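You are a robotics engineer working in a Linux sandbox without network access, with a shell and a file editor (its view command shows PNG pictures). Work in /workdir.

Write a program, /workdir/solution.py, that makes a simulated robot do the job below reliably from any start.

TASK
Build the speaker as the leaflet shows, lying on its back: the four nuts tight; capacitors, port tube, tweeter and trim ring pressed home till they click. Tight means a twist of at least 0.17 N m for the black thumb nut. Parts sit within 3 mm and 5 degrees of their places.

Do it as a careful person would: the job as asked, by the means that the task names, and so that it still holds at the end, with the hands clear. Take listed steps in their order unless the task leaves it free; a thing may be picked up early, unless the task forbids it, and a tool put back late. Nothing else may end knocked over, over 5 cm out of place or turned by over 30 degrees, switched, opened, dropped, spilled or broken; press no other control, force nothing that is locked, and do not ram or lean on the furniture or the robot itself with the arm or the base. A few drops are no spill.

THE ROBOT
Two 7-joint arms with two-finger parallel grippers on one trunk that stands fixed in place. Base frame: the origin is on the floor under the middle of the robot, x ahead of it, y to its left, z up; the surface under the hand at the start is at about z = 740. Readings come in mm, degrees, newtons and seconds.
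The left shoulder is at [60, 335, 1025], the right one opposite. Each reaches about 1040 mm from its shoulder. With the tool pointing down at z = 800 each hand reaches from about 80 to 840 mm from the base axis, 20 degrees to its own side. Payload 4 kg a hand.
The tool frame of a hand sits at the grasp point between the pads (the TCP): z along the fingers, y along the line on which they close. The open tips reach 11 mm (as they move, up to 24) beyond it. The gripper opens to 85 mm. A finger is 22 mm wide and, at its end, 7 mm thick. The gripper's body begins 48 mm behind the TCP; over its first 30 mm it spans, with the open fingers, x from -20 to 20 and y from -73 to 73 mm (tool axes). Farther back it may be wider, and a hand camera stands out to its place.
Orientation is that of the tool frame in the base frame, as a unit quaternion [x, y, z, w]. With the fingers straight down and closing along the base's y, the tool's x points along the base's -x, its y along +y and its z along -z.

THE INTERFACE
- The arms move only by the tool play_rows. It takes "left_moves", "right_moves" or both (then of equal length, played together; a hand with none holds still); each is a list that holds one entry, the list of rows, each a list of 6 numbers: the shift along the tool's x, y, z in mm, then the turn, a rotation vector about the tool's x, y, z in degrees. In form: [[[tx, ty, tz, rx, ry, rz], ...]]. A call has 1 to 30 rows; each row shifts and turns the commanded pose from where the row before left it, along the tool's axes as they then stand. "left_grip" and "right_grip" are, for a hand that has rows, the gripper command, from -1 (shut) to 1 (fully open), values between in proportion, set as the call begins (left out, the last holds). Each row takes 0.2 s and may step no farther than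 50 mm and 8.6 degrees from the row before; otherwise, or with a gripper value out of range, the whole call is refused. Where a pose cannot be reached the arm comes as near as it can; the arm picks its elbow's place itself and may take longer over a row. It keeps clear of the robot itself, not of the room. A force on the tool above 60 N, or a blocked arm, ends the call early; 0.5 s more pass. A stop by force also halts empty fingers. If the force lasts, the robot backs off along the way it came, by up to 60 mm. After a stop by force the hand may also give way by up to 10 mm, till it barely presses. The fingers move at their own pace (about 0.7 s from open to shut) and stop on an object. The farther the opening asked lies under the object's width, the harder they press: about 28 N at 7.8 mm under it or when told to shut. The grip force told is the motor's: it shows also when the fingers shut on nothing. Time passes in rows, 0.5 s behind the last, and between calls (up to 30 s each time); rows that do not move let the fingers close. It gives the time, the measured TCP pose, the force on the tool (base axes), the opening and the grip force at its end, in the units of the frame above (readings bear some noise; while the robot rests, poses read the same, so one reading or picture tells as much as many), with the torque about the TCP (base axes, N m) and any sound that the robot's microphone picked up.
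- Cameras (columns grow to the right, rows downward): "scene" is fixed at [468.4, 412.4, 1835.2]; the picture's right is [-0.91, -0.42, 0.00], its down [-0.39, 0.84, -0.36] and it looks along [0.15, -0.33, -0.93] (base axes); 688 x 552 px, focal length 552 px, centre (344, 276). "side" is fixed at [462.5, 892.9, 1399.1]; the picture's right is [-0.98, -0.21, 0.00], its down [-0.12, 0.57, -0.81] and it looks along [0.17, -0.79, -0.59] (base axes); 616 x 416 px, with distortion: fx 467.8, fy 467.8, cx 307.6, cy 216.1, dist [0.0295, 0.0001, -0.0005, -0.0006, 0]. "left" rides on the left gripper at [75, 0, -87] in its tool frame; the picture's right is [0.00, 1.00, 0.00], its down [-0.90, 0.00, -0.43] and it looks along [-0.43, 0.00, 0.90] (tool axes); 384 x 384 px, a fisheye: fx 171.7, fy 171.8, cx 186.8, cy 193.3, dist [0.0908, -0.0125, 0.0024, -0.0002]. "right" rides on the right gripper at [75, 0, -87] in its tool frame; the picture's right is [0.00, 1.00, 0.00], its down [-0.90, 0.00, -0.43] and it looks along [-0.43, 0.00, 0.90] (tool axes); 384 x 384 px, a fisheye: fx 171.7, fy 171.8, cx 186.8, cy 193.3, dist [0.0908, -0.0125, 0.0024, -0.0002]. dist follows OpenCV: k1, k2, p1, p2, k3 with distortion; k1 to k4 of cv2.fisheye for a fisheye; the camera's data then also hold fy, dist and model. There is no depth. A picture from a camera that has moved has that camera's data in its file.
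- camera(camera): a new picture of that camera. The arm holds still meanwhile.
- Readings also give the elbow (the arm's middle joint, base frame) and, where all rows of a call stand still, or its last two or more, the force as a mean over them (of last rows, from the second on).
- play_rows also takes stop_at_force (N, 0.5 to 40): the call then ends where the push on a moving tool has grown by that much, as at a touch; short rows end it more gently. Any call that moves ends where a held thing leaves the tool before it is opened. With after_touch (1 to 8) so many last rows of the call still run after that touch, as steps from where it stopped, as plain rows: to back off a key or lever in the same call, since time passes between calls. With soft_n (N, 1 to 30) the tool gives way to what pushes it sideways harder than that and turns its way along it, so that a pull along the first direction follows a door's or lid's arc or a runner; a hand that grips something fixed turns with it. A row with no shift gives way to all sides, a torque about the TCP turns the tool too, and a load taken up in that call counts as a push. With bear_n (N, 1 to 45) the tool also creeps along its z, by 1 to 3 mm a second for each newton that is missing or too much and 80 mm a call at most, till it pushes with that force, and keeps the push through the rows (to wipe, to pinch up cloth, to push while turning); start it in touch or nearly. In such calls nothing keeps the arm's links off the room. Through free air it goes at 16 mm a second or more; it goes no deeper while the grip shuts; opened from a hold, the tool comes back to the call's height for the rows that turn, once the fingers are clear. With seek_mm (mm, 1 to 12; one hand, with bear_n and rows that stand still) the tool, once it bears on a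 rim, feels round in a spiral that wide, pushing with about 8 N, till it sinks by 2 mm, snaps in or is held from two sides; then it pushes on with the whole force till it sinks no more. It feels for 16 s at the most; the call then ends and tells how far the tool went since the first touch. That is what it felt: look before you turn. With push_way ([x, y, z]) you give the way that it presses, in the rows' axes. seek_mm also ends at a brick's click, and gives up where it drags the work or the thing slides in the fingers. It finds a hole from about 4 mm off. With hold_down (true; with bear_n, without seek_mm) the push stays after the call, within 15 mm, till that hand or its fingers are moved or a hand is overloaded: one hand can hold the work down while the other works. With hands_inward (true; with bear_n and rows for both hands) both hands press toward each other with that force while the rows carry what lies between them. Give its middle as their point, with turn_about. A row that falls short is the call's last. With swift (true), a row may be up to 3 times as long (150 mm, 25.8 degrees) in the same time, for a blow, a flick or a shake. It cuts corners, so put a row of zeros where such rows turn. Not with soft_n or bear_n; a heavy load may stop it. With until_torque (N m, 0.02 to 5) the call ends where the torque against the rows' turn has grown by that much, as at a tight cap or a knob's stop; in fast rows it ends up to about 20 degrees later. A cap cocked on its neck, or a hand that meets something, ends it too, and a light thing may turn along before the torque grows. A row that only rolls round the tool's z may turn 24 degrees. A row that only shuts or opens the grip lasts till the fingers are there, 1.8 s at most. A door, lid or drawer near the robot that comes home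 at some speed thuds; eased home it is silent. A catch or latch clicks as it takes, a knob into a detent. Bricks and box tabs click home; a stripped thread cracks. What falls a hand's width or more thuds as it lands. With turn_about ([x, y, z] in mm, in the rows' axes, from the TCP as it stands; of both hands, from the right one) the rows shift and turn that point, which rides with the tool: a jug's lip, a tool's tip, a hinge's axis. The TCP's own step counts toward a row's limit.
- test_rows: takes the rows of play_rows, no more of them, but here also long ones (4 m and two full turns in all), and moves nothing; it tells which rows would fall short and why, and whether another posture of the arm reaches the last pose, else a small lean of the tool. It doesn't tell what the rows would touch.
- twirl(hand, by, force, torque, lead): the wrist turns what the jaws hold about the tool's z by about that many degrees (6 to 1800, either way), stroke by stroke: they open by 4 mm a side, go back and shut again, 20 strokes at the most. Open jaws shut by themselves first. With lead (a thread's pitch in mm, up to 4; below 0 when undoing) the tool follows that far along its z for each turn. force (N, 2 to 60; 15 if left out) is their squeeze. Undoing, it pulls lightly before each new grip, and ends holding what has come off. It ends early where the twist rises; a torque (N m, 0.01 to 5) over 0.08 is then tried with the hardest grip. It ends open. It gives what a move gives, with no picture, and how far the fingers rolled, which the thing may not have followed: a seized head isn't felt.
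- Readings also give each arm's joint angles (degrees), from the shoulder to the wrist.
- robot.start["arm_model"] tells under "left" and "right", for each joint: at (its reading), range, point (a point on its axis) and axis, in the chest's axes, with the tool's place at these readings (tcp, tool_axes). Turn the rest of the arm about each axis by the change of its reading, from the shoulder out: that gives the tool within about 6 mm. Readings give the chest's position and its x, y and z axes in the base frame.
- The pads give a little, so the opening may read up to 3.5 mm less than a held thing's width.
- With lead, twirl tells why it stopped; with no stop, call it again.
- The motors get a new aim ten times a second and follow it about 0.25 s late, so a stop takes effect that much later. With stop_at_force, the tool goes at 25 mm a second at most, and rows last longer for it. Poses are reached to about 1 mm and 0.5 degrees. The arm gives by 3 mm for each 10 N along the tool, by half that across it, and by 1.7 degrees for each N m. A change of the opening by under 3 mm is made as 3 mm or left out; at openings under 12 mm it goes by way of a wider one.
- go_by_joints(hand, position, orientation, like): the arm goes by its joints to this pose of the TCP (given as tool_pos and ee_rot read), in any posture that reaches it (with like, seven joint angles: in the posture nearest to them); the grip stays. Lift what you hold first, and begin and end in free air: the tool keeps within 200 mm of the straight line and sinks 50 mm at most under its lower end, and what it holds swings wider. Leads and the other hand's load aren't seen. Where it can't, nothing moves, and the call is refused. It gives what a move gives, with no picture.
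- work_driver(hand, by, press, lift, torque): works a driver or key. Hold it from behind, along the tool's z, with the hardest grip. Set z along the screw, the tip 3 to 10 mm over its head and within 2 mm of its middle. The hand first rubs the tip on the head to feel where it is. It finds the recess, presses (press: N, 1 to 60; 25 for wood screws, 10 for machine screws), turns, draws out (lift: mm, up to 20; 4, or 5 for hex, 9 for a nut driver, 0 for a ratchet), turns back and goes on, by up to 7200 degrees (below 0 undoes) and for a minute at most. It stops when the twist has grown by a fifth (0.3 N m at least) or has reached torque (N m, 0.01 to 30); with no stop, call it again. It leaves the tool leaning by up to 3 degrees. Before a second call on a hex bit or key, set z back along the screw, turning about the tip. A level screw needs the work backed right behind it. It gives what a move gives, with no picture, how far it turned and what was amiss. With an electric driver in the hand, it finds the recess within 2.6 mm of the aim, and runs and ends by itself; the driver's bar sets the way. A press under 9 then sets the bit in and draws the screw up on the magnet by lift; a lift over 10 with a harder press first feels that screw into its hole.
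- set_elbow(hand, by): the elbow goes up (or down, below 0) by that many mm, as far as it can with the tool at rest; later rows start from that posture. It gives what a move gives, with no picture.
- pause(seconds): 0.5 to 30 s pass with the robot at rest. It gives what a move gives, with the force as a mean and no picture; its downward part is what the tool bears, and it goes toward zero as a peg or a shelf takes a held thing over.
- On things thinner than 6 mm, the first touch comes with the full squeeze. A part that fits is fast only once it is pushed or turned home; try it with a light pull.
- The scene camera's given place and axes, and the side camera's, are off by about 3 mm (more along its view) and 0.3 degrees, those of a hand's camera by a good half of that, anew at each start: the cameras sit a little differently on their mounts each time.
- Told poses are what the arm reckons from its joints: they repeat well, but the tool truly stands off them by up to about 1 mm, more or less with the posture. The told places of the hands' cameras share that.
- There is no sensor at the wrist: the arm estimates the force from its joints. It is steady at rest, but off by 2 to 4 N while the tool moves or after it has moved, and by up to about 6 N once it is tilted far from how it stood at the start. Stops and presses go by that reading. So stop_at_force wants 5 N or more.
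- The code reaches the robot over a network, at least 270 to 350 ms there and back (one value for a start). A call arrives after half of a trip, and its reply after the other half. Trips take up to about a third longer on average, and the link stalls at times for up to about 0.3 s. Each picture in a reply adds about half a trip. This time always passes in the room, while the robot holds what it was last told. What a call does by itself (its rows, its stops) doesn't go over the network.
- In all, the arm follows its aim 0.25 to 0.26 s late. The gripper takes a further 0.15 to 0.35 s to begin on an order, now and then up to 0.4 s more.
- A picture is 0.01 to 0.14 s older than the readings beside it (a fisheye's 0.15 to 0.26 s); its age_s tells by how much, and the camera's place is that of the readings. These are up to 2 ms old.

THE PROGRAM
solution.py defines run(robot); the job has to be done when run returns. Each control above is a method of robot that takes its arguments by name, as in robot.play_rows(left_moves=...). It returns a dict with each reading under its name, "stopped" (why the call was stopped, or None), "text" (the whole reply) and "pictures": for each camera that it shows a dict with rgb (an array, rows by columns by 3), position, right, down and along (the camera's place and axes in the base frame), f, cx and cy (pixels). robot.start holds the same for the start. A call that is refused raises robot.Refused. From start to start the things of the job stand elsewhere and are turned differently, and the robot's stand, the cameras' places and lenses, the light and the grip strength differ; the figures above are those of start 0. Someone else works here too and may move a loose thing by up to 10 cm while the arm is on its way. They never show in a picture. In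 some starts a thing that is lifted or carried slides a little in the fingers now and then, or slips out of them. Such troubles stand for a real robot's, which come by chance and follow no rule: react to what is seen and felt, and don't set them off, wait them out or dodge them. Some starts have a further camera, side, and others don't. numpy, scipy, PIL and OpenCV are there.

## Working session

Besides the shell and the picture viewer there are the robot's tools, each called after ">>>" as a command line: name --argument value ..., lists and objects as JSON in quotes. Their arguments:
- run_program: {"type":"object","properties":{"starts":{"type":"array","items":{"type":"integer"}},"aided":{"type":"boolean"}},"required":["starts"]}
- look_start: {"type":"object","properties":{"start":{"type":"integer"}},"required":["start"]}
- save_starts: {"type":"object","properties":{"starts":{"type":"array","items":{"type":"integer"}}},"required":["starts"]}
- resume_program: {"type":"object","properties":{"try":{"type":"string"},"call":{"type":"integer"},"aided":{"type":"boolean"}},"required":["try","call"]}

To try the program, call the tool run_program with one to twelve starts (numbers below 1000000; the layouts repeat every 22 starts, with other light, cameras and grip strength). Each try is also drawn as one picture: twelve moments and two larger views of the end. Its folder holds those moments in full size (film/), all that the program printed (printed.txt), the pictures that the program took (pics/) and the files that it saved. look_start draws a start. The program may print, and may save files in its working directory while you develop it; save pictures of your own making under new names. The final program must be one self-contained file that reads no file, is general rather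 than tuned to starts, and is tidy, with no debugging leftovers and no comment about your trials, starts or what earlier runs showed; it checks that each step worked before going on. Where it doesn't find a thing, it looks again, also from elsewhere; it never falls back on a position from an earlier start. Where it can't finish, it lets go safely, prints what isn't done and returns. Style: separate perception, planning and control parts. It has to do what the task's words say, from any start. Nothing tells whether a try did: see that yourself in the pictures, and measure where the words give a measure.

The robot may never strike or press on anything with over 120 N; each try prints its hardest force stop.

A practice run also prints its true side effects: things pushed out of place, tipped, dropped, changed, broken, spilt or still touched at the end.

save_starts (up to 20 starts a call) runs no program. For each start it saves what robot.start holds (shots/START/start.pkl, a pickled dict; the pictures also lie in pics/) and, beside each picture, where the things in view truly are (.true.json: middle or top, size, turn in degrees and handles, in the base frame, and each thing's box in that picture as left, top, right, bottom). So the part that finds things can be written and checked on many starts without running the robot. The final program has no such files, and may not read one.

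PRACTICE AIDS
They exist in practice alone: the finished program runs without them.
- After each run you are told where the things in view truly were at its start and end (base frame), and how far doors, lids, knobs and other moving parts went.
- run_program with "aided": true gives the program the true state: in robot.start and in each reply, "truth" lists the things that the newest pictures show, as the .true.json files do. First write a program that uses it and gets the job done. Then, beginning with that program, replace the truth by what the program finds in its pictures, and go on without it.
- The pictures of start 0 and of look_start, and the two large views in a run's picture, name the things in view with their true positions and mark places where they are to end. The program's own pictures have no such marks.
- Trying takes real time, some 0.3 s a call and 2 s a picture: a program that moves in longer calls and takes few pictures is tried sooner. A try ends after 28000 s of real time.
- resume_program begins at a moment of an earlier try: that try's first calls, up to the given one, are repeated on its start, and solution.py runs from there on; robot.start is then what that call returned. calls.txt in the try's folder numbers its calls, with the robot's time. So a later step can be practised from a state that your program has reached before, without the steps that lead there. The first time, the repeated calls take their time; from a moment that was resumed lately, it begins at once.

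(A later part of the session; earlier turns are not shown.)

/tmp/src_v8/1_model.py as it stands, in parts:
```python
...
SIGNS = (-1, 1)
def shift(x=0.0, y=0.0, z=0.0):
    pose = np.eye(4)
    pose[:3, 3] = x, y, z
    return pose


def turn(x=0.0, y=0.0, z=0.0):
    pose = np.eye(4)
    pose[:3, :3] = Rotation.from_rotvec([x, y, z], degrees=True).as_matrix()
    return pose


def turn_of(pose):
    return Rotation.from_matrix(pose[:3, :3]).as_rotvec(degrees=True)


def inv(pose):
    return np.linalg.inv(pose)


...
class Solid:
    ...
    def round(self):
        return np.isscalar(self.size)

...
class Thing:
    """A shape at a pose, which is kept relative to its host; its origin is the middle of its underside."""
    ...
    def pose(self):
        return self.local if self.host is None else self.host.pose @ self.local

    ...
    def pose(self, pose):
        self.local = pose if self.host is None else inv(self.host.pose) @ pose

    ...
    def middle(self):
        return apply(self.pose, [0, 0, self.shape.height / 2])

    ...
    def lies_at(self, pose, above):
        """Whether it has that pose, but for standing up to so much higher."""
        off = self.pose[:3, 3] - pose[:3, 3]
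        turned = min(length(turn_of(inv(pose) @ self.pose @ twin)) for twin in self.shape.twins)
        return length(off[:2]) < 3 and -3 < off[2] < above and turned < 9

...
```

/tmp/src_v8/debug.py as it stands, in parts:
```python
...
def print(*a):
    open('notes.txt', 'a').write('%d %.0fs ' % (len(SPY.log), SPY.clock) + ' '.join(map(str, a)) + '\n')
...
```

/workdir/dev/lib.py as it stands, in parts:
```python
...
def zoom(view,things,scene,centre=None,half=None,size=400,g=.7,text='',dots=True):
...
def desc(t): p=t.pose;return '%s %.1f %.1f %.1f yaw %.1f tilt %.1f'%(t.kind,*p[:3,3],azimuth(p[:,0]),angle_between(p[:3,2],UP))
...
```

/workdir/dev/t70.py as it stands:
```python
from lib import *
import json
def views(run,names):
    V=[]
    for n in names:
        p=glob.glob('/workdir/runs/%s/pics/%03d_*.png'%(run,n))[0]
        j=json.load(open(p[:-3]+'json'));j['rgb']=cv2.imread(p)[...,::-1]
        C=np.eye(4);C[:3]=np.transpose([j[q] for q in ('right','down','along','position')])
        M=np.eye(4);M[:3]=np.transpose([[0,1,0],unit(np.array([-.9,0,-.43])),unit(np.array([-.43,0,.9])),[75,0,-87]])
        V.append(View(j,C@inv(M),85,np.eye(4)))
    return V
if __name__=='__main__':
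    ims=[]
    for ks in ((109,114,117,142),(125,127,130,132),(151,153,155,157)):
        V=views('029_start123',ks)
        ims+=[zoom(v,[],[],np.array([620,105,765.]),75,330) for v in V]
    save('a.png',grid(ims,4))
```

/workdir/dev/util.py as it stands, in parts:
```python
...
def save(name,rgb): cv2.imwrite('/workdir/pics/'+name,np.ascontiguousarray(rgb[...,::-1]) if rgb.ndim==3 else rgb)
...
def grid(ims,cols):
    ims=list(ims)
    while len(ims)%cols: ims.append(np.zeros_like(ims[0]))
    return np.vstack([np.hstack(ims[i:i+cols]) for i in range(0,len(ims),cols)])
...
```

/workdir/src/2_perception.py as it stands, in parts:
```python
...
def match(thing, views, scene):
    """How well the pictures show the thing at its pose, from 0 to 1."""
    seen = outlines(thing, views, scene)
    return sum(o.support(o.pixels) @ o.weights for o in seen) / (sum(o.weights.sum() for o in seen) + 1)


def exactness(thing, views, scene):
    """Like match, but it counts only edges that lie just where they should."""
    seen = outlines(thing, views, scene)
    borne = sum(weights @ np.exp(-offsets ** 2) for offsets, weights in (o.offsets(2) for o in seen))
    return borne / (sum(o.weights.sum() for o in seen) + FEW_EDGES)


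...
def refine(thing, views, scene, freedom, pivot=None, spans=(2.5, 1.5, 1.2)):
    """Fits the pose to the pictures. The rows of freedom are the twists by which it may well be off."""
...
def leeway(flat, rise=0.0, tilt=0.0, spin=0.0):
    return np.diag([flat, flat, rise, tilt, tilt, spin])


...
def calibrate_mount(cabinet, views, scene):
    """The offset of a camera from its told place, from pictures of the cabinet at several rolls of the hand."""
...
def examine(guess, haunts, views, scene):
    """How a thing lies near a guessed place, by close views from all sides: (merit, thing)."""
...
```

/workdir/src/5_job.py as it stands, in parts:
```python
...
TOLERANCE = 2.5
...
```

View /workdir/pics/a.png

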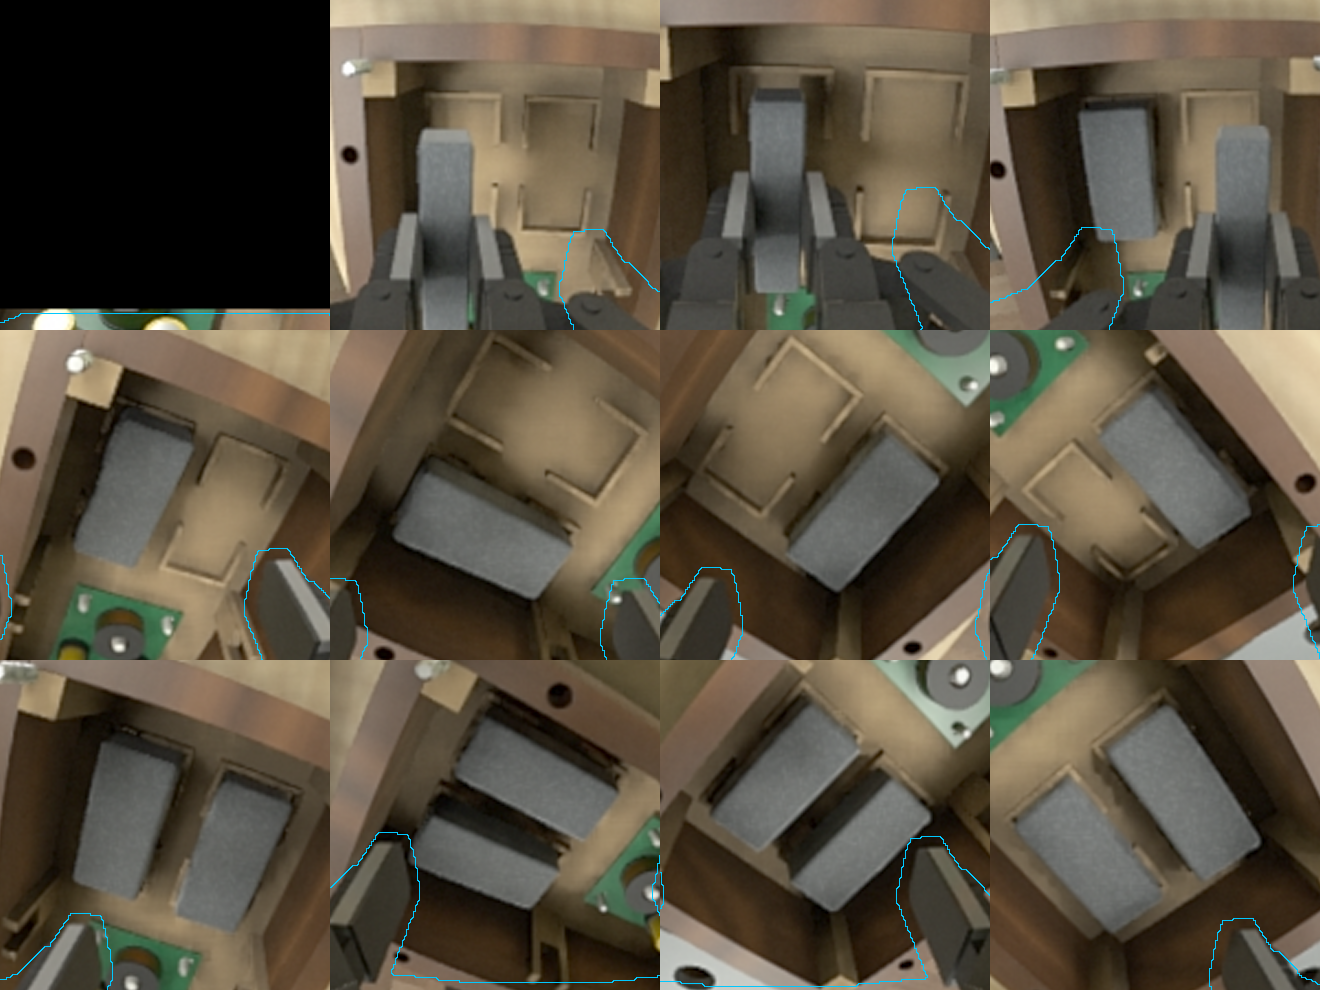

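```bash
cd /workdir; sed -n 120,160p runs/029_start123/calls.txt; sed -n 1,60p src/3_planning.py; sed -n 195,380p src/3_planning.py
```

```text
120 297.4 s play_rows
121 301.3 s play_rows
122 301.6 s camera
123 305.1 s play_rows
124 305.4 s camera
125 309.3 s play_rows
126 309.7 s camera
127 313.3 s play_rows
128 313.7 s camera
129 348.7 s play_rows
130 351.4 s play_rows
131 351.7 s camera
132 353.6 s play_rows
133 356.0 s play_rows
134 357.6 s play_rows
135 362.5 s play_rows
136 362.9 s camera
137 367.9 s play_rows
138 369.4 s play_rows
139 370.8 s play_rows
140 371.2 s camera
141 376.0 s play_rows
142 377.5 s play_rows
143 382.0 s play_rows
144 382.3 s camera
145 384.2 s play_rows
146 386.2 s play_rows
147 387.6 s play_rows
148 391.7 s play_rows
149 392.1 s camera
150 395.3 s play_rows
151 396.8 s play_rows
152 398.2 s play_rows
153 398.6 s camera
154 402.9 s play_rows
155 403.2 s camera
156 405.1 s play_rows
157 407.2 s play_rows
158 408.8 s play_rows
159 413.1 s play_rows
160 413.4 s camera
# ======================================================================================
# Planning
# ======================================================================================

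@dataclass(frozen=True)
class Hold:
    """How a part is handled."""
    point: tuple  # where the fingertips reach, in its frame
    headings: tuple  # the ways the hand may face there; None for any
    leans: tuple  # of the hand, in order of liking
    width: float  # openings: on the part,
    gape: float  # before taking it,
    release: float  # after letting go,
    stance: float  # and for pressing on it
    top: float  # the level that is pressed on
    entry: float  # heights over its seat: where it first meets the work,
    drop: float = 0.0  # and where it is let go


LEANS = (10, 18, 26, 34, 42)
HOLDS = {
    'board': Hold((*POST, 3.5), (180, 150, 210), (0, 10, 20, 30), 8, 26, 18, 0, 20.3, 14),
    'capacitor': Hold((0, 0, 10), None, (0, *LEANS), 16, 32, 24, 0, 24, 8.3),
    'coil': Hold((0, 0, 2.5), None, (0, *LEANS), 31.5, 46, 37, 14, 16, 19),
    'pad': Hold((0, 0, 12), (0, 180), (6, 14, 22, 30), 19, 48, 36, 12, 23.3, 8, 1),
    'brace': Hold((0, 0, 4), (90, 270), (10, 0, 20, 30), 12, 28, 22, 0, 30, 35),
    'dowel': Hold((0, 0, 12), None, LEANS, 8, 22, 16, 0, 30, 20, 9.5),
    'baffle': Hold((5.7, 0, 1.2), (90, 270), (0, 10, 20), 37, 50, 48, 12, 12, 20),
    'nut': Hold((0, 0, 2.5), None, (0, 10, 20, 30), 23.5, 36, 32, 12, 14, 8),
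    'tweeter': Hold((0, 0, 15), None, LEANS, 51.4, 68, 60, 32, 32, 23, 9.5),
    'port': Hold((0, 0, 33), None, LEANS, 39, 56, 48, 24, 54.5, 45, 13.5),
    'woofer': Hold((0, 0, 43), None, LEANS, 22, 40, 34, 0, 67, 44.5),
    'ring': Hold((0, -52.8, 1.5), None, (0, *LEANS), 15, 32, 22, 85, 12, 4.5, 3),
}
WAISTS = {  # where a toppled part can be pinched: x and z in its frame, and its width there
    'board': ((-25, 1, 70), (25, 1, 70)), 'capacitor': ((0, 13, 16),), 'coil': ((0, 8, 31.5),),
    'pad': ((0, 12.5, 33.4),), 'brace': ((0, 15, 12),), 'dowel': ((0, 17, 8),), 'nut': ((0, 8, 23.5),),
    'tweeter': ((0, 27.5, 51.4),), 'port': ((0, 49.5, 39),), 'woofer': ((0, 54, 22), (0, 15, 58)),
    'ring': ((52.8, 6, 15),),
}
SKEWS = {  # how far a pinch from end to end may be turned and tilted off a part's axis
    'dowel': tuple(product((0, -16, 16), (0,))), 'capacitor': tuple(product((0, -16, 16), (0, -8, 8))),
}
ALOFT = TABLE + 240
FOAM_SQUEEZE = 0.55
PAD_CANT = 8  # beside a wall the hand is tilted sideways by this much, so that its linkage clears the wall
RING_CHORD = 13  # off its middle by this much, the open fingertips stand on the ring's ridge
CAMERA = np.array([75.0, 0.0, -87.0])
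CAMERA_HOUSING = np.array(list(product(np.linspace(40, 100, 5), np.linspace(-35, 35, 6), (-76, -100, -125))))
WRIST = np.array([(*turn(z=angle)[:2, 0] * 48, z) for angle in range(0, 360, 20) for z in range(-150, -360, -15)])
BULK = np.array([(100, 0, -76), (-37, 0, -68), (-48, 0, -150)])  # the corners that come lowest when the hand leans


def pointing(heading, lean=0.0):
    """The tool pointing down, its camera toward the heading and its fingers leaning that way."""
    return turn(z=heading) @ turn(x=180) @ turn(y=lean)


def canted(angle, hold):
    """A sideways tilt of the tool about its fingertips."""

    Each is: how little it is liked, the hold, the tool's pose in the part's frame, and the twin of the rest it ends in."""
    usual, shape, found = HOLDS[part.kind], part.shape, []
    lying, resting = shift(z=-part.points[:, 2].min()) @ part.pose, shape.resting(shape.rests[rest])
    ends = shape.twins + [shape.resting(turn(y=tilt)) for tilt in shape.brinks]
    heading = usual.headings[0] if usual.headings else 90 * (part.kind == 'ring')
    lines = [(twin @ shift(x, 0, z) @ turn(z=heading), width, 0)
             for (x, z, width), twin in product(WAISTS[part.kind], shape.twins)]
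    if shape.repeats or (rest == part.rest and part.kind != 'ring'):
        skews = np.array(SKEWS.get(part.kind, [(0, 0)])) @ [lying[2, :3], np.cross(lying[2, :3], UP)]
        lines += [(shift(z=shape.height / 2) @ turn(*skew) @ turn(x=90 * s), shape.height, length(skew))
                  for s, skew in product(SIGNS, skews)]
    for line, width, skew in lines:
        hold = replace(usual, width=width * (FOAM_SQUEEZE if part.kind == 'pad' else 1), gape=width + 14, release=width + 8)
        slant = abs((lying @ line)[2, 1])
        if slant > 0.55:
            continue
        if rest == part.rest:
            twins = [max(shape.twins, key=lambda t: (resting @ t)[2, :3] @ lying[2, :3])]
        else:
            level = (t for t in ends if abs((resting @ t @ line)[2, 1]) < 0.01)
            twins = {tuple((resting @ t)[2].round(2)): t for t in level}.values()
        tips = [(11 * s, (hold.gape / 2 + 7) * t, fingertip(hold.width)) for s in SIGNS for t in SIGNS]
        for twin, angle in product(twins, range(0, 360, 10)):
            frames = [pose @ line @ turn(y=angle) for pose in (lying, resting @ twin)]
            flatness = 1 + max(frame[2, 2] for frame in frames)
            for aside, depth in product(range(-8, 9, 2), (2, 4, 7, 11)) if flatness < 0.7 else ():
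                offset = shift(aside, 0, depth - fingertip(hold.width))
                tools = [frame @ offset for frame in frames]
                if all(apply(tool, tips)[:, 2].min() > 0.3 and apply(tool, BULK)[:, 2].min() > 10 for tool in tools):
                    rank = 10 / min(depth, 11 - abs(aside)) + 8 * slant + 4 * flatness + skew / 2
                    found.append((rank, hold, line @ turn(y=angle) @ offset, twin))
    return sorted(found, key=lambda pinch: pinch[0])


def spins(pose, count=24):
    """The pose turned all round the upright line through its origin."""
    return [twisted(pose, np.array([0, 0, 0, 0, 0, 360 * k / count]), pose[:3, 3]) for k in range(count)]


@dataclass
class Move:
    """An arm takes a part with a grasp (the tool in the part's frame) and brings it to a goal."""
    arm: object
    part: Thing
    hold: Hold
    grasp: np.ndarray
    goal: np.ndarray
    cant: float = 0.0  # how far the hand is tilted sideways until it has shut on the part
    final: bool = False  # whether the goal is the part's seat

    @property
    def taking(self):
        return self.part.pose @ self.grasp @ canted(self.cant, self.hold)


class Planner:
    """Chooses arms and poses for what stands on the bench."""

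    def __init__(self, arms, bench):
        self.arms, self.bench = arms, bench
        self.table = None
        self.whim = 0.0  # the roll of the wrist that is liked best; it is varied after a setback
        self.slack = 0.0  # by how much the fingers may brush what lies beside a part
        self.caution = 0.0  # further headroom while a tall part may lie on top of anything

    def mark_table(self):
        """The table surely reaches as far as the kit is spread on it."""
        self.table = cv2.convexHull(np.vstack([t.points[:, :2] for t in self.bench.things]).astype(np.float32))

    def inland(self, spot):
        return cv2.pointPolygonTest(self.table, tuple(spot[:2]), True)

    def awkwardness(self, arm, tool, points, things, lift, roll=0.0, slack=0.0):
        """A cost for having the hand (its points) at a pose; infinite where it cannot be."""
        if not arm.reach.allows(tool, lift):
            return np.inf
        room = clearance(apply(tool, points), things, slack)
        if room < 0:
            return np.inf
        stretch = max(0, 25 - arm.reach.spare(tool))
        return 12 / (room + 1.5) + abs(arm.reach.roll(tool) - roll - self.whim) / 90 + stretch / 12

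    def cost_of_taking(self, arm, tool, points, things, lift):
        """The awkwardness of a grasp, with the way down to it if that is slanted."""
        if abs(tool[2, 1]) > 0.1:
            points = np.vstack([points + back * way_out(tool) @ tool[:3, :3] for back in (0, 8, 16, 28)])
        return self.awkwardness(arm, tool, points, things, lift, slack=self.slack)

    def easiest(self, arms, tools, opening, things, lift, roll=0.0):
        """The cost, arm and pose of the least awkward of these poses."""
        points = hand_points(opening)
        return min(((self.awkwardness(arm, tool, points, things, lift, roll) + arm.parked / 2, arm, tool)
                    for arm, tool in product(arms, tools)), key=lambda option: option[0])

    def path(self, arm, goal, opening):
        body = np.vstack([hand_points(round(arm.opening)), hand_points(opening)])
        relief = Relief(self.bench.without(arm.load), 14)
        if not arm.load:
            return clear_path(arm.reach, arm.aim, goal, body, relief, 20 + self.caution, TABLE + 80 + self.caution / 2, 46)
        body = np.vstack([body, apply(arm.load.local, arm.load.shape.points)])
        return clear_path(arm.reach, arm.aim, goal, body, relief, 20, TABLE + 45, 36)

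    @staticmethod
    def aloft(arm, tool):
        """An upright pose high over the given one."""
        return arm.reach.drawn_in(shift(*tool[:2, 3], ALOFT) @ pointing(heading_of(tool)), 20)

    def viewpoint(self, eye, arms):
        """An arm and a pose that bring its camera to this place, or as near it as can be, looking down."""
        tools = [shift(*eye) @ pointing(heading, 20) @ shift(*-CAMERA) for heading in range(0, 360, 30)]
        arm, tool = min(product(arms, tools), key=lambda o: (
            abs(o[0].reach.roll(o[1])) + 90 * o[0].parked + 2 * max(0, 20 - o[0].reach.spare(o[1]))))
        return arm, arm.reach.drawn_in(tool, 15)

    def raised(self, tool, opening, gap=12):
        """The pose, lifted if need be so that the hand is that far over all that stands under it."""
        hand = apply(tool, hand_points(opening))
        return shift(z=max((Relief(self.bench.things, 4).under(hand) + gap - hand[:, 2]).max(), 0)) @ tool

    def approach(self, arm, goal):
        """A short path to a pose nearby and lower down: straight if there is room, else across and then down."""
        paths = [straight_path(arm.reach, arm.aim, goal, pace) for pace in (8, 30)]
        hand = np.vstack([apply(pose, hand_points(round(arm.opening))) for pose in paths[0]])
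        if clearance(hand, self.bench.things) > 3:
            return paths[1]
        corner = shift(z=arm.aim[2, 3] - goal[2, 3]) @ goal
        return straight_path(arm.reach, arm.aim, corner, 30) + [corner] + straight_path(arm.reach, corner, goal, 20)

    def circle(self, arm, spot, height):
        """Poses over a spot that show it from four sides."""
        headings = azimuth(spot - arm.reach.shoulder) + arm.reach.outward * np.array([120, 40, -40, -120])
        tools = (arm.reach.drawn_in(shift(*spot[:2], height) @ pointing(heading), 25) for heading in headings)
        return [arm.reach.drawn_in(self.raised(tool, 85, 25 + self.caution), 10) for tool in tools]

    def placing(self, arm, part, hold, grasp, goals, drop=0.0):
        """The cost and the goal of the easiest way to set down a part that is held with this grasp."""
        tools, lift = [shift(z=drop) @ goal @ grasp for goal in goals], max(TABLE + 120 - goals[0][2, 3], 30)
        cost, _, tool = self.easiest([arm], tools, hold.release, self.bench.without(part), lift, 60 * (part.kind == 'nut'))
        return cost, shift(z=-drop) @ tool @ inv(grasp)

    def can_place(self, arm, goal, most, drop=0.0):
        """Whether the hand can make up for how its load has swung in the fingers, by so many degrees at most."""
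        part, move = arm.load, arm.move
        swing = length(turn_of(part.local @ move.grasp))
        return swing < 3 or swing < most and self.placing(arm, part, move.hold, inv(part.local), [goal], drop)[0] < np.inf

    def move(self, part, goals, drop=0.0, square=False):
        """The easiest move of an upright part to one of the goals, or None. A square grasp has the tool along its axis."""
        hold, others = HOLDS[part.kind], self.bench.without(part)
        points = np.vstack([hand_points(hold.width), hand_points(hold.gape)])
        least, best, placings = np.inf, None, {}
        cants = PAD_CANT * np.array(sorted(range(-4, 5), key=abs) if part.kind == 'pad' else [0])
        for cant, (grasp, rank), arm in product(cants, grasps(part), self.arms):
            cost = rank + abs(cant) / 2
            if cost >= least or (square and grasp[2, 2] > -0.999):
                continue
            cost += self.cost_of_taking(arm, part.pose @ grasp @ canted(cant, hold), points, others, 70)
            if cost >= least:
                continue
            key = arm, (grasp if hold.headings else grasp[2]).round(2).tobytes()
            if key not in placings:
                extra, goal = self.placing(arm, part, hold, grasp, goals, drop)
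                placings[key] = extra, goal @ grasp
            if cost + placings[key][0] < least:
                least, best = cost + placings[key][0], Move(arm, part, hold, grasp, placings[key][1] @ inv(grasp), cant)
        return best

    def seating(self, part, seat):
        """A move that takes the part straight to its seat, or None."""
        if part.kind == 'pad':
            cabinet = self.bench.first('cabinet').pose
            side = np.sign(apply(inv(cabinet), seat[:3, 3])[1])
            seat = twisted(seat, np.r_[0, 0, 2, PAD_CANT * side * cabinet[:3, 0]], seat[:3, 3])
        goals = [seat @ spin for spin in spins(np.eye(4), part.shape.repeats or 24)]
        move = self.move(part, goals, HOLDS[part.kind].drop, square=part.kind == 'nut')
        return move and replace(move, final=True)

    def free_spots(self, part, toward, wish):
        """Places on the table with room for the part; first those on its way that have the wished room to spare."""
        grid, others = table_grid(WORK_AREA, 25, TABLE).reshape(-1, 3), self.bench.without(part)
        grid = grid[Relief(others, 0).under(grid) < TABLE + 1]
        room = np.min([length(grid[:, None, :2] - t.points[:, :2]).min(1) for t in others], axis=0) - part.shape.size
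        cost = length(grid - part.middle) + length(grid - toward) + 8 * np.maximum(wish - room, 0)
        return [grid[k] for k in np.argsort(cost) if room[k] > 8 and self.inland(grid[k]) > 35]
```

```bash
cd /workdir; sed -n 205,350p src/1_model.py; grep -n "^def \|^class " src/2_perception.py; sed -n '/^def examine/,/^def [a-df-z]/p' src/2_perception.py
```

```text
STUDS = ((-113, 63), (-113, -63), (113, -63), (113, 63))
DOWEL_HOLES = ((-75, 72.5), (-75, -72.5), (50, 72.5), (50, -72.5))
SOCKETS = ((8, 22), (8, -22))
POST = (-22, 0)
BRACE_SLOT = 3.0
WOOFER_HOLE, TWEETER_HOLE, PORT_HOLE = (-55, 0), (42, 0), (96, 0)
STAND_HEIGHT = 14
HOLDER_PLACES = tuple((x, 0, 4) for x in (-60, -20, 20, 60))

SHAPES = {
    'cabinet': Shape('brown', 74.5, 1, (
        Solid('wood', (0, 9), (115, 65), exact=False),
        *(Solid('brown', (0, 75), (130, 7.5), (0, 72.5 * s), bore='shadow',
                holes=tuple((x, y, 4.15) for x, y in DOWEL_HOLES if y * s > 0)) for s in SIGNS),
        *(Solid('brown', (0, 75), (7.5, 65), (122.5 * s, 0)) for s in SIGNS),
        *(Solid('wood', (9, 75), (7, 7), (108 * s, 58 * t), exact=False) for s in SIGNS for t in SIGNS),
        *(Solid('wood', (9, 66), (2, 4.5), (BRACE_SLOT + 8.5 * s, 60.5 * t), exact=False) for s in SIGNS for t in SIGNS),
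        *(Solid('metal', (75, 95), 3, at, exact=False) for at in STUDS),
        *(Solid('metal', (9, 27), 2.5, (23, 27 * s), exact=False) for s in SIGNS))),
    'baffle': Shape('grey', 11.5, 1, (
        Solid('grey', (0, 12), (130, 80), holes=(
            (*WOOFER_HOLE, 43.7), (*TWEETER_HOLE, 19.3), (*PORT_HOLE, 15.3),
            *((*at, 3.6) for at in STUDS), *((*at, 4.4) for at in DOWEL_HOLES))),)),
    'stand': Shape('wood', 13.5, 1, (
        Solid('wood', (0, 5), (85, 7), (-15, 0), exact=False),
        *(Solid('wood', (0, STAND_HEIGHT), (5.5, 70), (x, 0), exact=False) for x in (-100, 10, 70)))),
    'board': Shape('green', 1.2, 1, (
        Solid('green', (0, 1.7), (45, 35), holes=((-37, 27, 3.2), (-37, -27, 3.2))),
        *(Solid('black', (1.7, 10), 10.7, at, bore(8.4, *at)) for at in SOCKETS),
        Solid('white', (1.7, 20.3), 3.8, POST),
        Solid('orange', (1.7, 19), (6.5, 10), (36, 0), exact=False)), ((0, 180),), brinks=(-65, 65)),
    'holder': Shape('brown', 13.5, 2, (Solid('brown', (0, 14), (80, 15)),)),
    'woofer': Shape('yellow', 45.5, 0, (
        Solid('black', (0, 30), 29, exact=False), Solid('black', (30, 44), 42, holes=bore(37), exact=False),
        Solid('yellow', (30, 46), 37, exact=False), Solid('black', (44.3, 48.8), 52.3, holes=bore(36)),
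        Solid('metal', (41, 67), 11, exact=False)), ((0, 62), (0, 156))),
    'ring': Shape('black', 9, 0, (
        Solid('black', (0, 10.7), 60.1, holes=bore(53)), Solid('black', (3.7, 9.3), 54, holes=bore(45.7)),
        Solid('black', (9.3, 12), 56, holes=bore(50), exact=False)), ((0, 70), (0, 180), (0, 110))),
    'tweeter': Shape('black', 31, 0, (
        Solid('table', (0, 23), 18.7, exact=False), Solid('black', (23, 31.6), 25.8),
        Solid('yellow', (31.6, 32.8), 16), Solid('black', (32.8, 39), 11, exact=False)), ((0, 73), (0, 165))),
    'port': Shape('black', 54, 0, (
        Solid('black', (0, 1), 13), Solid('black', (1, 44.6), 14.4), Solid('black', (44.6, 54.4), 19.8)),
        ((0, 83), (0, 180))),
    'pad': Shape('foam', 23, 2, (
        Solid('foam', (0, 25), (35, 15), exact=False), Solid('foam', (1, 24), (37.3, 16.7))),
        ((0, 90), (90, 0)), flips=True),
    'held pad': Shape('foam', 23, 2, (Solid('foam', (1, 24), (37.3, 8.8)),)),
    'coil': Shape('black', 15.5, 0, (
        Solid('black', (0, 1), 16, holes=bore(4.9)), Solid('copper', (1, 15), 15, holes=bore(5), exact=False),
        Solid('black', (15, 16), 15.9, holes=bore(4.9))), ((0, 90),), flips=True),
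    'nut': Shape('black', 13, 0, (
        Solid('black', (0, 4.5), 7, holes=bore(3), bore='shadow'),
        Solid('black', (4.5, 14), 12.3, holes=bore(3), bore='shadow')), ((0, 90), (0, 180))),
    'capacitor': Shape('yellow', 16, 0, (
        Solid('yellow', (0, 2.5), 6.5), Solid('yellow', (2.5, 23.9), 8), Solid('metal', (23.9, 24), 6)),
        ((0, 90), (0, 180))),
    'brace': Shape('wood', 29, 2, (Solid('wood', (0, 29.7), (6, 64)),), ((90, 0), (0, 90)), flips=True),
    'dowel': Shape('wood', 29, 0, (Solid('wood', (0, 30), 3), Solid('wood', (0.8, 29.2), 3.9)), ((0, 90),), flips=True),
}
KIT = (('baffle', 1), ('woofer', 1), ('ring', 1), ('board', 1), ('holder', 1), ('pad', 2), ('tweeter', 1),
       ('port', 1), ('coil', 1), ('nut', 4), ('capacitor', 2), ('brace', 1))


class Thing:
    """A shape at a pose, which is kept relative to its host; its origin is the middle of its underside."""

    def __init__(self, kind, local, host=None):
        self.kind, self.shape = kind, SHAPES[kind]
        self.local, self.host = local, host
        self.haunts = []  # poses at which it is worth looking for if it gets lost
        self.blanks = []  # places where it was thought to be, but was not

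    @property
    def pose(self):
        return self.local if self.host is None else self.host.pose @ self.local

    @pose.setter
    def pose(self, pose):
        self.local = pose if self.host is None else inv(self.host.pose) @ pose

    @property
    def middle(self):
        return apply(self.pose, [0, 0, self.shape.height / 2])

    @property
    def points(self):
        return apply(self.pose, self.shape.points)

    @property
    def tilt(self):
        return angle_between(self.pose[:3, 2], UP)

    @property
    def rest(self):
        """Which of its shape's rests it is nearest to; 0 is upright."""
        ups = [(self.pose @ twin)[2, :3] for twin in self.shape.twins]
        return int(np.argmax([max(up @ rest[2, :3] for up in ups) for rest in self.shape.rests]))

    def lies_at(self, pose, above):
        """Whether it has that pose, but for standing up to so much higher."""
        off = self.pose[:3, 3] - pose[:3, 3]
        turned = min(length(turn_of(inv(pose) @ self.pose @ twin)) for twin in self.shape.twins)
        return length(off[:2]) < 3 and -3 < off[2] < above and turned < 9

    def misses_at(self, spot):
        return sum(length(spot - blank) < 4 for blank in self.blanks)

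    def put_at(self, pose):
        """It now lies loose at this pose."""
        self.host = None
        self.local = pose @ self.shape.twins[-1] if self.shape.flips and pose[2, 2] < 0 else pose

    def ride_on(self, host):
        """From now on it moves with the host: another thing, an arm, or None for the table."""
        pose = self.pose
        self.host = host
        self.pose = pose

    def distance(self, points):
        return self.shape.distance(apply(inv(self.pose), points))

    def gap_to(self, other):
        return min(self.distance(other.points).min(), other.distance(self.points).min())

    def overlap(self, other):
        """How deep the two would lie in each other."""
        if length(self.middle - other.middle) > self.shape.size + other.shape.size:
            return 0.0
        depths = []
        for (one, two), share in product(((self, other), (other, self)), (1, 0.6)):
            core = one.middle + share * (one.points - one.middle)
            depths.append(-two.distance(core[one.distance(core) < 0.5]).min(initial=0))
        return max(depths)

    def clashes(self, things, depth):
        """Whether it would lie deeper than that in one of the things, or is just one of them over again."""
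        return any(self.overlap(other) > depth + 6 * ('pad' in (self.kind, other.kind))
                   or (other.kind == self.kind and length(self.middle - other.middle) < self.shape.size / 2)
                   for other in things)


def fingertip(opening):
25:def tone(rgb):
33:def sample(image, pixels, how=cv2.INTER_LINEAR):
40:class View:
96:def table_grid(area, step, z):
101:def cast(things, eye, rays):
126:class Relief:
145:class Outline:
211:def outlines(thing, views, scene):
215:def match(thing, views, scene):
221:def exactness(thing, views, scene):
228:def resemblance(thing, views, scene):
250:def sweep(thing, views, scene, twists, pivot):
261:def robust_step(slopes, offsets, weights, so_far, span):
270:def refine(thing, views, scene, freedom, pivot=None, spans=(2.5, 1.5, 1.2)):
285:def leeway(flat, rise=0.0, tilt=0.0, spin=0.0):
289:def looks_round(thing):
293:def track(thing, views, scene, within, rise=0.0, tilt=0.0):
302:def settle_way_round(thing, views, scene):
311:def settle_face(ring, views):
327:def calibrate_mount(cabinet, views, scene):
343:def grain(image, floor):
349:def top_view(kind, grid, views, scene):
368:def propose(kind, attitude, views, scene, area, ground):
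401:def shortlist(scored, views, scene, count, depth=3):
410:def detect(kind, views, scene, count, foot=TABLE):
415:def around(spot, within):
419:def search(kind, views, scene, area, grounds):
430:def misfit(thing, scene):
438:def guesses(thing, views, scene, area):
454:def propped(thing, views, scene):
471:def examine(guess, haunts, views, scene):
492:def track_load(part, view, scene, tool, opening):
512:class Bench:
def examine(guess, haunts, views, scene):
    """How a thing lies near a guessed place, by close views from all sides: (merit, thing)."""
    def rated(thing):
        return exactness(thing, views, scene) + resemblance(thing, views, scene) / 2 - misfit(thing, scene), thing

    foot = guess.points[:, 2].min()
    area = around(guess.middle, guess.shape.size + 25)
    things = [guess] + [thing for _, thing in search(guess.kind, views, scene, area, (lambda _: TABLE, lambda _: foot))[:6]]
    things += [Thing(t.kind, twisted(t.pose, np.r_[0, 0, 0, 180 * UP], t.middle)) for t in things if not looks_round(t)]
    things += [Thing(guess.kind, pose) for pose in haunts if length((pose - guess.pose)[:2, 3]) < 40]
    for thing in things:
        track(thing, views, scene, 4)
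    level = sorted(map(rated, things), key=lambda f: -f[0])
    if not FAINT < level[0][0] < UNMISTAKABLE:
        return level[0]
    each_rest = {thing.rest: thing for merit, thing in level[::-1] if thing is guess or merit > level[0][0] - 0.15}
    leaning = max((rated(propped(thing, views, scene)) for thing in each_rest.values()), key=lambda f: f[0])
    print('  examine', *['%.2f %s t%d |' % (m, t.middle.round(), t.tilt) for m, t in [level[0], *map(rated, each_rest.values()), leaning]])  # DEV
    return leaning if leaning[0] > level[0][0] + 0.07 else level[0]


def track_load(part, view, scene, tool, opening):
```

```bash
cd /workdir/dev; cat > t71.py <<'EOF'
from t70 import *
ims=[]
for n,ks in enumerate(((125,127,130,132),(151,153,155,157))):
    V=views('029_start123',ks);cab=Thing('cabinet',shift(620,50,740)@turn(z=-104.5));calibrate_mount(cab,V,[])
    print('cab',desc(cab),match(cab,V,[]))
    pads=[Thing('pad',cab.pose@shift(-55,27*s,9)) for s in SIGNS][:n+1];sc=[cab]+pads
    for p in pads:
        seat=p.pose
        m,seen=examine(Thing('pad',seat),[],V,[t for t in sc if t is not p]);L=inv(cab.pose)@seen.pose
        print(' examine %.2f'%m,seen.middle.round(1),'local',L[:3,3].round(1),turn_of(L).round(1),seen.lies_at(seat,TOLERANCE),'ex %.2f'%exactness(seen,V,[t for t in sc if t is not p]))
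        for dz in (0,4):
            p.pose=shift(z=dz)@seat
            refine(p,V,sc,leeway(3,3,5,5),spans=(5,4,2.5,1.5,1.2));L=inv(cab.pose)@p.pose
            print('  free',dz,p.middle.round(1),'local',L[:3,3].round(1),'turn',turn_of(L).round(1),'ex %.2f'%exactness(p,V,sc))
    ims+=[zoom(v,pads,sc,pads[0].middle,60,400) for v in V]
save('a.png',grid(ims,4))
EOF
python t71.py
```

```text
cab cabinet 615.3 44.0 740.0 yaw -102.9 tilt 0.0 0.7012810420560966
  examine 0.51 [600. 105. 762.] t0 | 0.51 [600. 105. 762.] t0 | 0.45 [606. 101. 766.] t89 | 0.52 [607. 105. 760.] t92 |
 examine 0.51 [599.8 104.6 761.5] local [-55.7 -28.6   9. ] [  -0.    -0.  -178.4] True ex 0.36
  free 0 [601.4 104.8 765.2] local [-57.7 -26.8  12.8] turn [ 1.3  6.9 -0.8] ex 0.55
  free 4 [601.4 104.8 765.3] local [-57.8 -26.8  12.9] turn [ 1.3  7.  -0.8] ex 0.55
cab cabinet 615.1 44.2 740.0 yaw -103.0 tilt 0.0 0.6804228782859817
  examine 0.51 [598. 105. 762.] t0 | 0.40 [614. 102. 766.] t89 | 0.51 [598. 105. 762.] t0 | 0.37 [617. 104. 773.] t34 |
 examine 0.51 [598.5 104.8 761.5] local [-55.3 -29.8   9. ] [0.  0.  3.8] True ex 0.36
  free 0 [601.4 105.2 765.4] local [-57.7 -26.8  12.9] turn [ 1.   6.5 -0.7] ex 0.59
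  free 4 [601.4 105.2 765.4] local [-57.7 -26.8  13. ] turn [ 1.   6.5 -0.7] ex 0.59
  examine 0.74 [653.  92. 762.] t0 | 0.74 [653.  92. 762.] t0 | 0.73 [654.  91. 760.] t6 |
 examine 0.74 [653.   92.  761.5] local [-55.   26.2   9. ] [0.  0.  0.2] True ex 0.51
  free 0 [653.1  91.8 760.9] local [-54.8  26.8   8.4] turn [ 2.4 -0.6  0.3] ex 0.52
  free 4 [653.1  91.9 760.9] local [-54.8  26.8   8.4] turn [ 2.3 -0.5  0.3] ex 0.52
```

```bash
cd /workdir; nproc; for d in runs/023_* runs/028_* runs/029_*; do echo $d $(stat -c %y $d/pics/000_left.png $d/solution.py $d/film.png | cut -c12-19); done; stat -c %y /tmp/solution_028.py /tmp/solution_029.py solution.py; sed -n 1,24p src/2_perception.py; sed -n 268,301p src/2_perception.py; sed -n 327,342p src/2_perception.py; sed -n 430,470p src/2_perception.py; sed -n '/def track_work/,/^$/p' src/2_perception.py; cat dev/build.sh
```

```text
2
runs/023_start100 00:00:00 22:25:40 00:00:00
runs/023_start101 00:00:00 22:25:40 00:00:00
runs/023_start102 00:00:00 22:25:40 00:00:00
runs/023_start103 00:00:00 22:25:41 00:00:00
runs/028_start104 00:00:00 04:39:52 00:00:00
runs/028_start105 00:00:00 04:39:56 00:00:00
runs/028_start106 00:00:00 04:39:17 00:00:00
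runs/028_start107 00:00:00 04:39:54 00:00:00
runs/028_start108 00:00:00 04:38:45 00:00:00
runs/028_start109 00:00:00 04:38:47 00:00:00
runs/028_start110 00:00:00 04:38:46 00:00:00
runs/028_start111 00:00:00 04:39:13 00:00:00
runs/028_start112 00:00:00 04:39:54 00:00:00
runs/028_start113 00:00:00 04:39:15 00:00:00
runs/028_start114 00:00:00 04:39:18 00:00:00
runs/028_start115 00:00:00 04:38:48 00:00:00
runs/029_start116 00:00:00 06:07:00 00:00:00
runs/029_start117 00:00:00 06:06:22 00:00:00
runs/029_start118 00:00:00 06:05:45 00:00:00
runs/029_start119 00:00:00 06:06:22 00:00:00
runs/029_start120 00:00:00 06:05:45 00:00:00
runs/029_start121 00:00:00 06:06:59 00:00:00
runs/029_start122 00:00:00 06:05:44 00:00:00
runs/029_start123 00:00:00 06:06:24 00:00:00
runs/029_start124 00:00:00 06:05:43 00:00:00
runs/029_start125 00:00:00 06:06:24 00:00:00
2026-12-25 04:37:02.493901724 +0000
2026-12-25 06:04:44.488305283 +0000
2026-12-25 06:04:44.397927709 +0000
# ======================================================================================
# Perception
# ======================================================================================

PAINTS = {'table': (190, 158, 110), 'wood': (190, 153, 104), 'brown': (128, 94, 74), 'grey': (168, 168, 159),
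          'green': (44, 100, 61), 'black': (57, 54, 50), 'foam': (100, 99, 97), 'yellow': (175, 138, 42),
          'orange': (205, 115, 52), 'copper': (140, 80, 48), 'white': (235, 230, 206), 'metal': (185, 180, 160),
          'shadow': (35, 30, 28)}
SIDE_TONE = np.array([-0.55, 0.15, 0.3])
LOOK_ALIKES = (('black', 'foam', 'shadow'), ('wood', 'table'))
PAINT_INDEX = {name: k for k, name in enumerate(PAINTS)}
OPPONENTS = np.array([[1 / 3, 1 / 3, 1 / 3], [2, -2, 0], [0.9, 0.9, -1.8]], np.float32)
DARK_LEVEL = 15
FAINT_STEP = 0.14
FEW_EDGES = 15
CONTACT_SHADOW = 0.3
RECESS_STEP = 0.06
SEEN, PLAIN, FOUND = 0.36, 0.5, 0.78
FAINT, LIKELY, CERTAIN, UNMISTAKABLE = 0.1, 0.45, 0.8, 1.05
CLEARLY_BETTER = 0.22
WORK_AREA = ((480, 990), (-560, 620))
SEARCH_AREA = ((480, 970), (-690, 750))




def refine(thing, views, scene, freedom, pivot=None, spans=(2.5, 1.5, 1.2)):
    """Fits the pose to the pictures. The rows of freedom are the twists by which it may well be off."""
    pivot = thing.middle if pivot is None else pivot
    start, amounts = thing.pose, np.zeros(len(freedom))
    for span in spans:
        seen = outlines(thing, views, scene)
        if not seen:
            break
        slopes = np.vstack([o.slopes(pivot) for o in seen]) @ freedom.T
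        offsets, weights = np.hstack([o.offsets(span) for o in seen])
        amounts += robust_step(slopes, offsets, weights, amounts, span)
        thing.pose = twisted(start, amounts @ freedom, pivot)
    return match(thing, views, scene)


def leeway(flat, rise=0.0, tilt=0.0, spin=0.0):
    return np.diag([flat, flat, rise, tilt, tilt, spin])


def looks_round(thing):
    return thing.shape.repeats == 0 and abs(thing.pose[2, 2]) > 0.98


def track(thing, views, scene, within, rise=0.0, tilt=0.0):
    """Finds a thing that lies within so many mm of its pose; gives the match."""
    steps = np.linspace(-within, within, 2 * int(min(within, 8)) + 1)
    swing = 0 if looks_round(thing) else np.degrees(within / max(thing.shape.radius, 30))
    spins = np.linspace(-swing, swing, 7 if swing else 1)
    sweep(thing, views, scene, np.array([(x, y, 0, 0, 0, a) for x, y, a in product(steps, steps, spins)]), thing.middle)
    return refine(thing, views, scene, leeway(3, rise, tilt, swing))


def calibrate_mount(cabinet, views, scene):
    """The offset of a camera from its told place, from pictures of the cabinet at several rolls of the hand."""
    spread, freedom = np.array([2, 2, 2.5, 0.2, 0.2, 0.2]), leeway(5, spin=3)
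    start, pivot, amounts = cabinet.pose, cabinet.middle, np.zeros(12)
    for span in (9, 7, 5, 3, 2, 1.5, 1.2):
        seen = outlines(cabinet, views, scene)
        of_mount = np.vstack([-o.slopes(o.view.eye) @ np.kron(np.eye(2), o.view.pose[:3, :3]) for o in seen])
        slopes = np.c_[of_mount * spread, np.vstack([o.slopes(pivot) for o in seen]) @ freedom.T]
        amounts += robust_step(slopes, *np.hstack([o.offsets(span) for o in seen]), amounts, span)
        cabinet.pose = twisted(start, amounts[6:] @ freedom, pivot)
        mount = twisted(np.eye(4), amounts[:6] * spread, np.zeros(3))
        for view in views:
            view.set_mount(mount)
    return mount


def misfit(thing, scene):
    """What speaks against a pose: that the thing would float, or lie in the table or in other things."""
    near = [t for t in scene if length(t.middle - thing.middle) < t.shape.size + thing.shape.size]
    over_table = thing.points[:, 2].min() - TABLE
    sunk, afloat = max([-over_table, *map(thing.overlap, near)]), min([over_table, *map(thing.gap_to, near)])
    return (max(sunk - 2, 0) + np.clip(afloat - 4, 0, 4)) / 30


def guesses(thing, views, scene, area):
    """The few places where a lost thing most likely is, as (merit, thing), best first."""
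    grounds = [lambda _: TABLE] + [Relief(scene, margin).under for margin in (0, min(0.6 * thing.shape.size, 20))]
    found, kept = search(thing.kind, views, scene, area, grounds), []
    fallen = Thing(thing.kind, shift(z=grounds[-1](thing.points).mean() - thing.points[:, 2].min()) @ thing.pose)
    for hunch in [propped(fallen, views[:3], scene)] + [Thing(thing.kind, pose) for pose in thing.haunts]:
        found.append((1.5 * track(hunch, views, scene, 3) + resemblance(hunch, views, scene), hunch))
    found = [(merit - length(t.middle - thing.middle) / 800 - 0.3 * thing.misses_at(t.middle) - misfit(t, scene), t)
             for merit, t in found]
    for merit, guess in sorted(found, key=lambda f: -f[0]):
        if all(length((guess.middle - other.middle)[:2]) > guess.shape.size for _, other in kept):
            kept.append((merit, guess))
            if len(kept) < 4: print('  guess', round(merit, 2), guess.middle.round(), round(guess.tilt))  # DEV
    return kept[:3]


def propped(thing, views, scene):
    """The thing at the pose that fits best if it need not lie level, but may lean on something.

    Poses are drawn at random, ever more closely round those that resemble the pictures most."""
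    dice, tried = np.random.default_rng(0), []
    mean, spread = np.zeros(6), np.repeat([thing.shape.size / 5 + 2, np.clip(1000 / thing.shape.size, 15, 30)], 3)
    near = [t for t in scene if length(t.middle - thing.middle) < t.shape.size + thing.shape.size + 60]
    for _ in range(8):
        for twist in dice.normal(mean, spread, (40, 6)):
            moved = Thing(thing.kind, twisted(thing.pose, twist, thing.middle))
            tried.append((resemblance(moved, views, near) - misfit(moved, near) / 3, twist, moved))
        _, twists, things = zip(*sorted(tried, key=lambda f: -f[0])[:6])
        mean, spread = np.mean(twists, 0), 0.3 * spread + 0.7 * np.std(twists, 0)
    refine(things[0], views, scene, leeway(3, 3, 5, 5), spans=(4, 2.5, 1.5, 1.2))
    return things[0]


    def track_work(self, view):
        """Updates the speaker's pose; False if the picture does not show it near there."""
        work, cabinet = self.work, self.first('cabinet')
        cabinet.pose = shift(*cabinet.pose[:2, 3], TABLE) @ turn(z=azimuth(cabinet.pose[:, 0]))
        before = work.pose
        seen = track(work, [view], self.things, 6, 0.6, 0.1) > SEEN
        found, work.pose = work.pose, before
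        if seen:
            self.move_work(found)
        return seen

#!/bin/bash
# build.sh final | [FAST=1] build.sh "RESUME expr (try, call, [steps])" [extra file]
cd /workdir; cat src/[1-5]_*.py > solution.py
if [ "$1" != final ]; then cat src/debug.py >> solution.py; echo "RESUME = ${1:-None}; FAST = ${FAST:-0}" >> solution.py; [ -n "$2" ] && cat $2 >> solution.py; else sed -i '/# DEV$/d' solution.py; fi
python3 -c "import ast;ast.parse(open('solution.py').read())"
```

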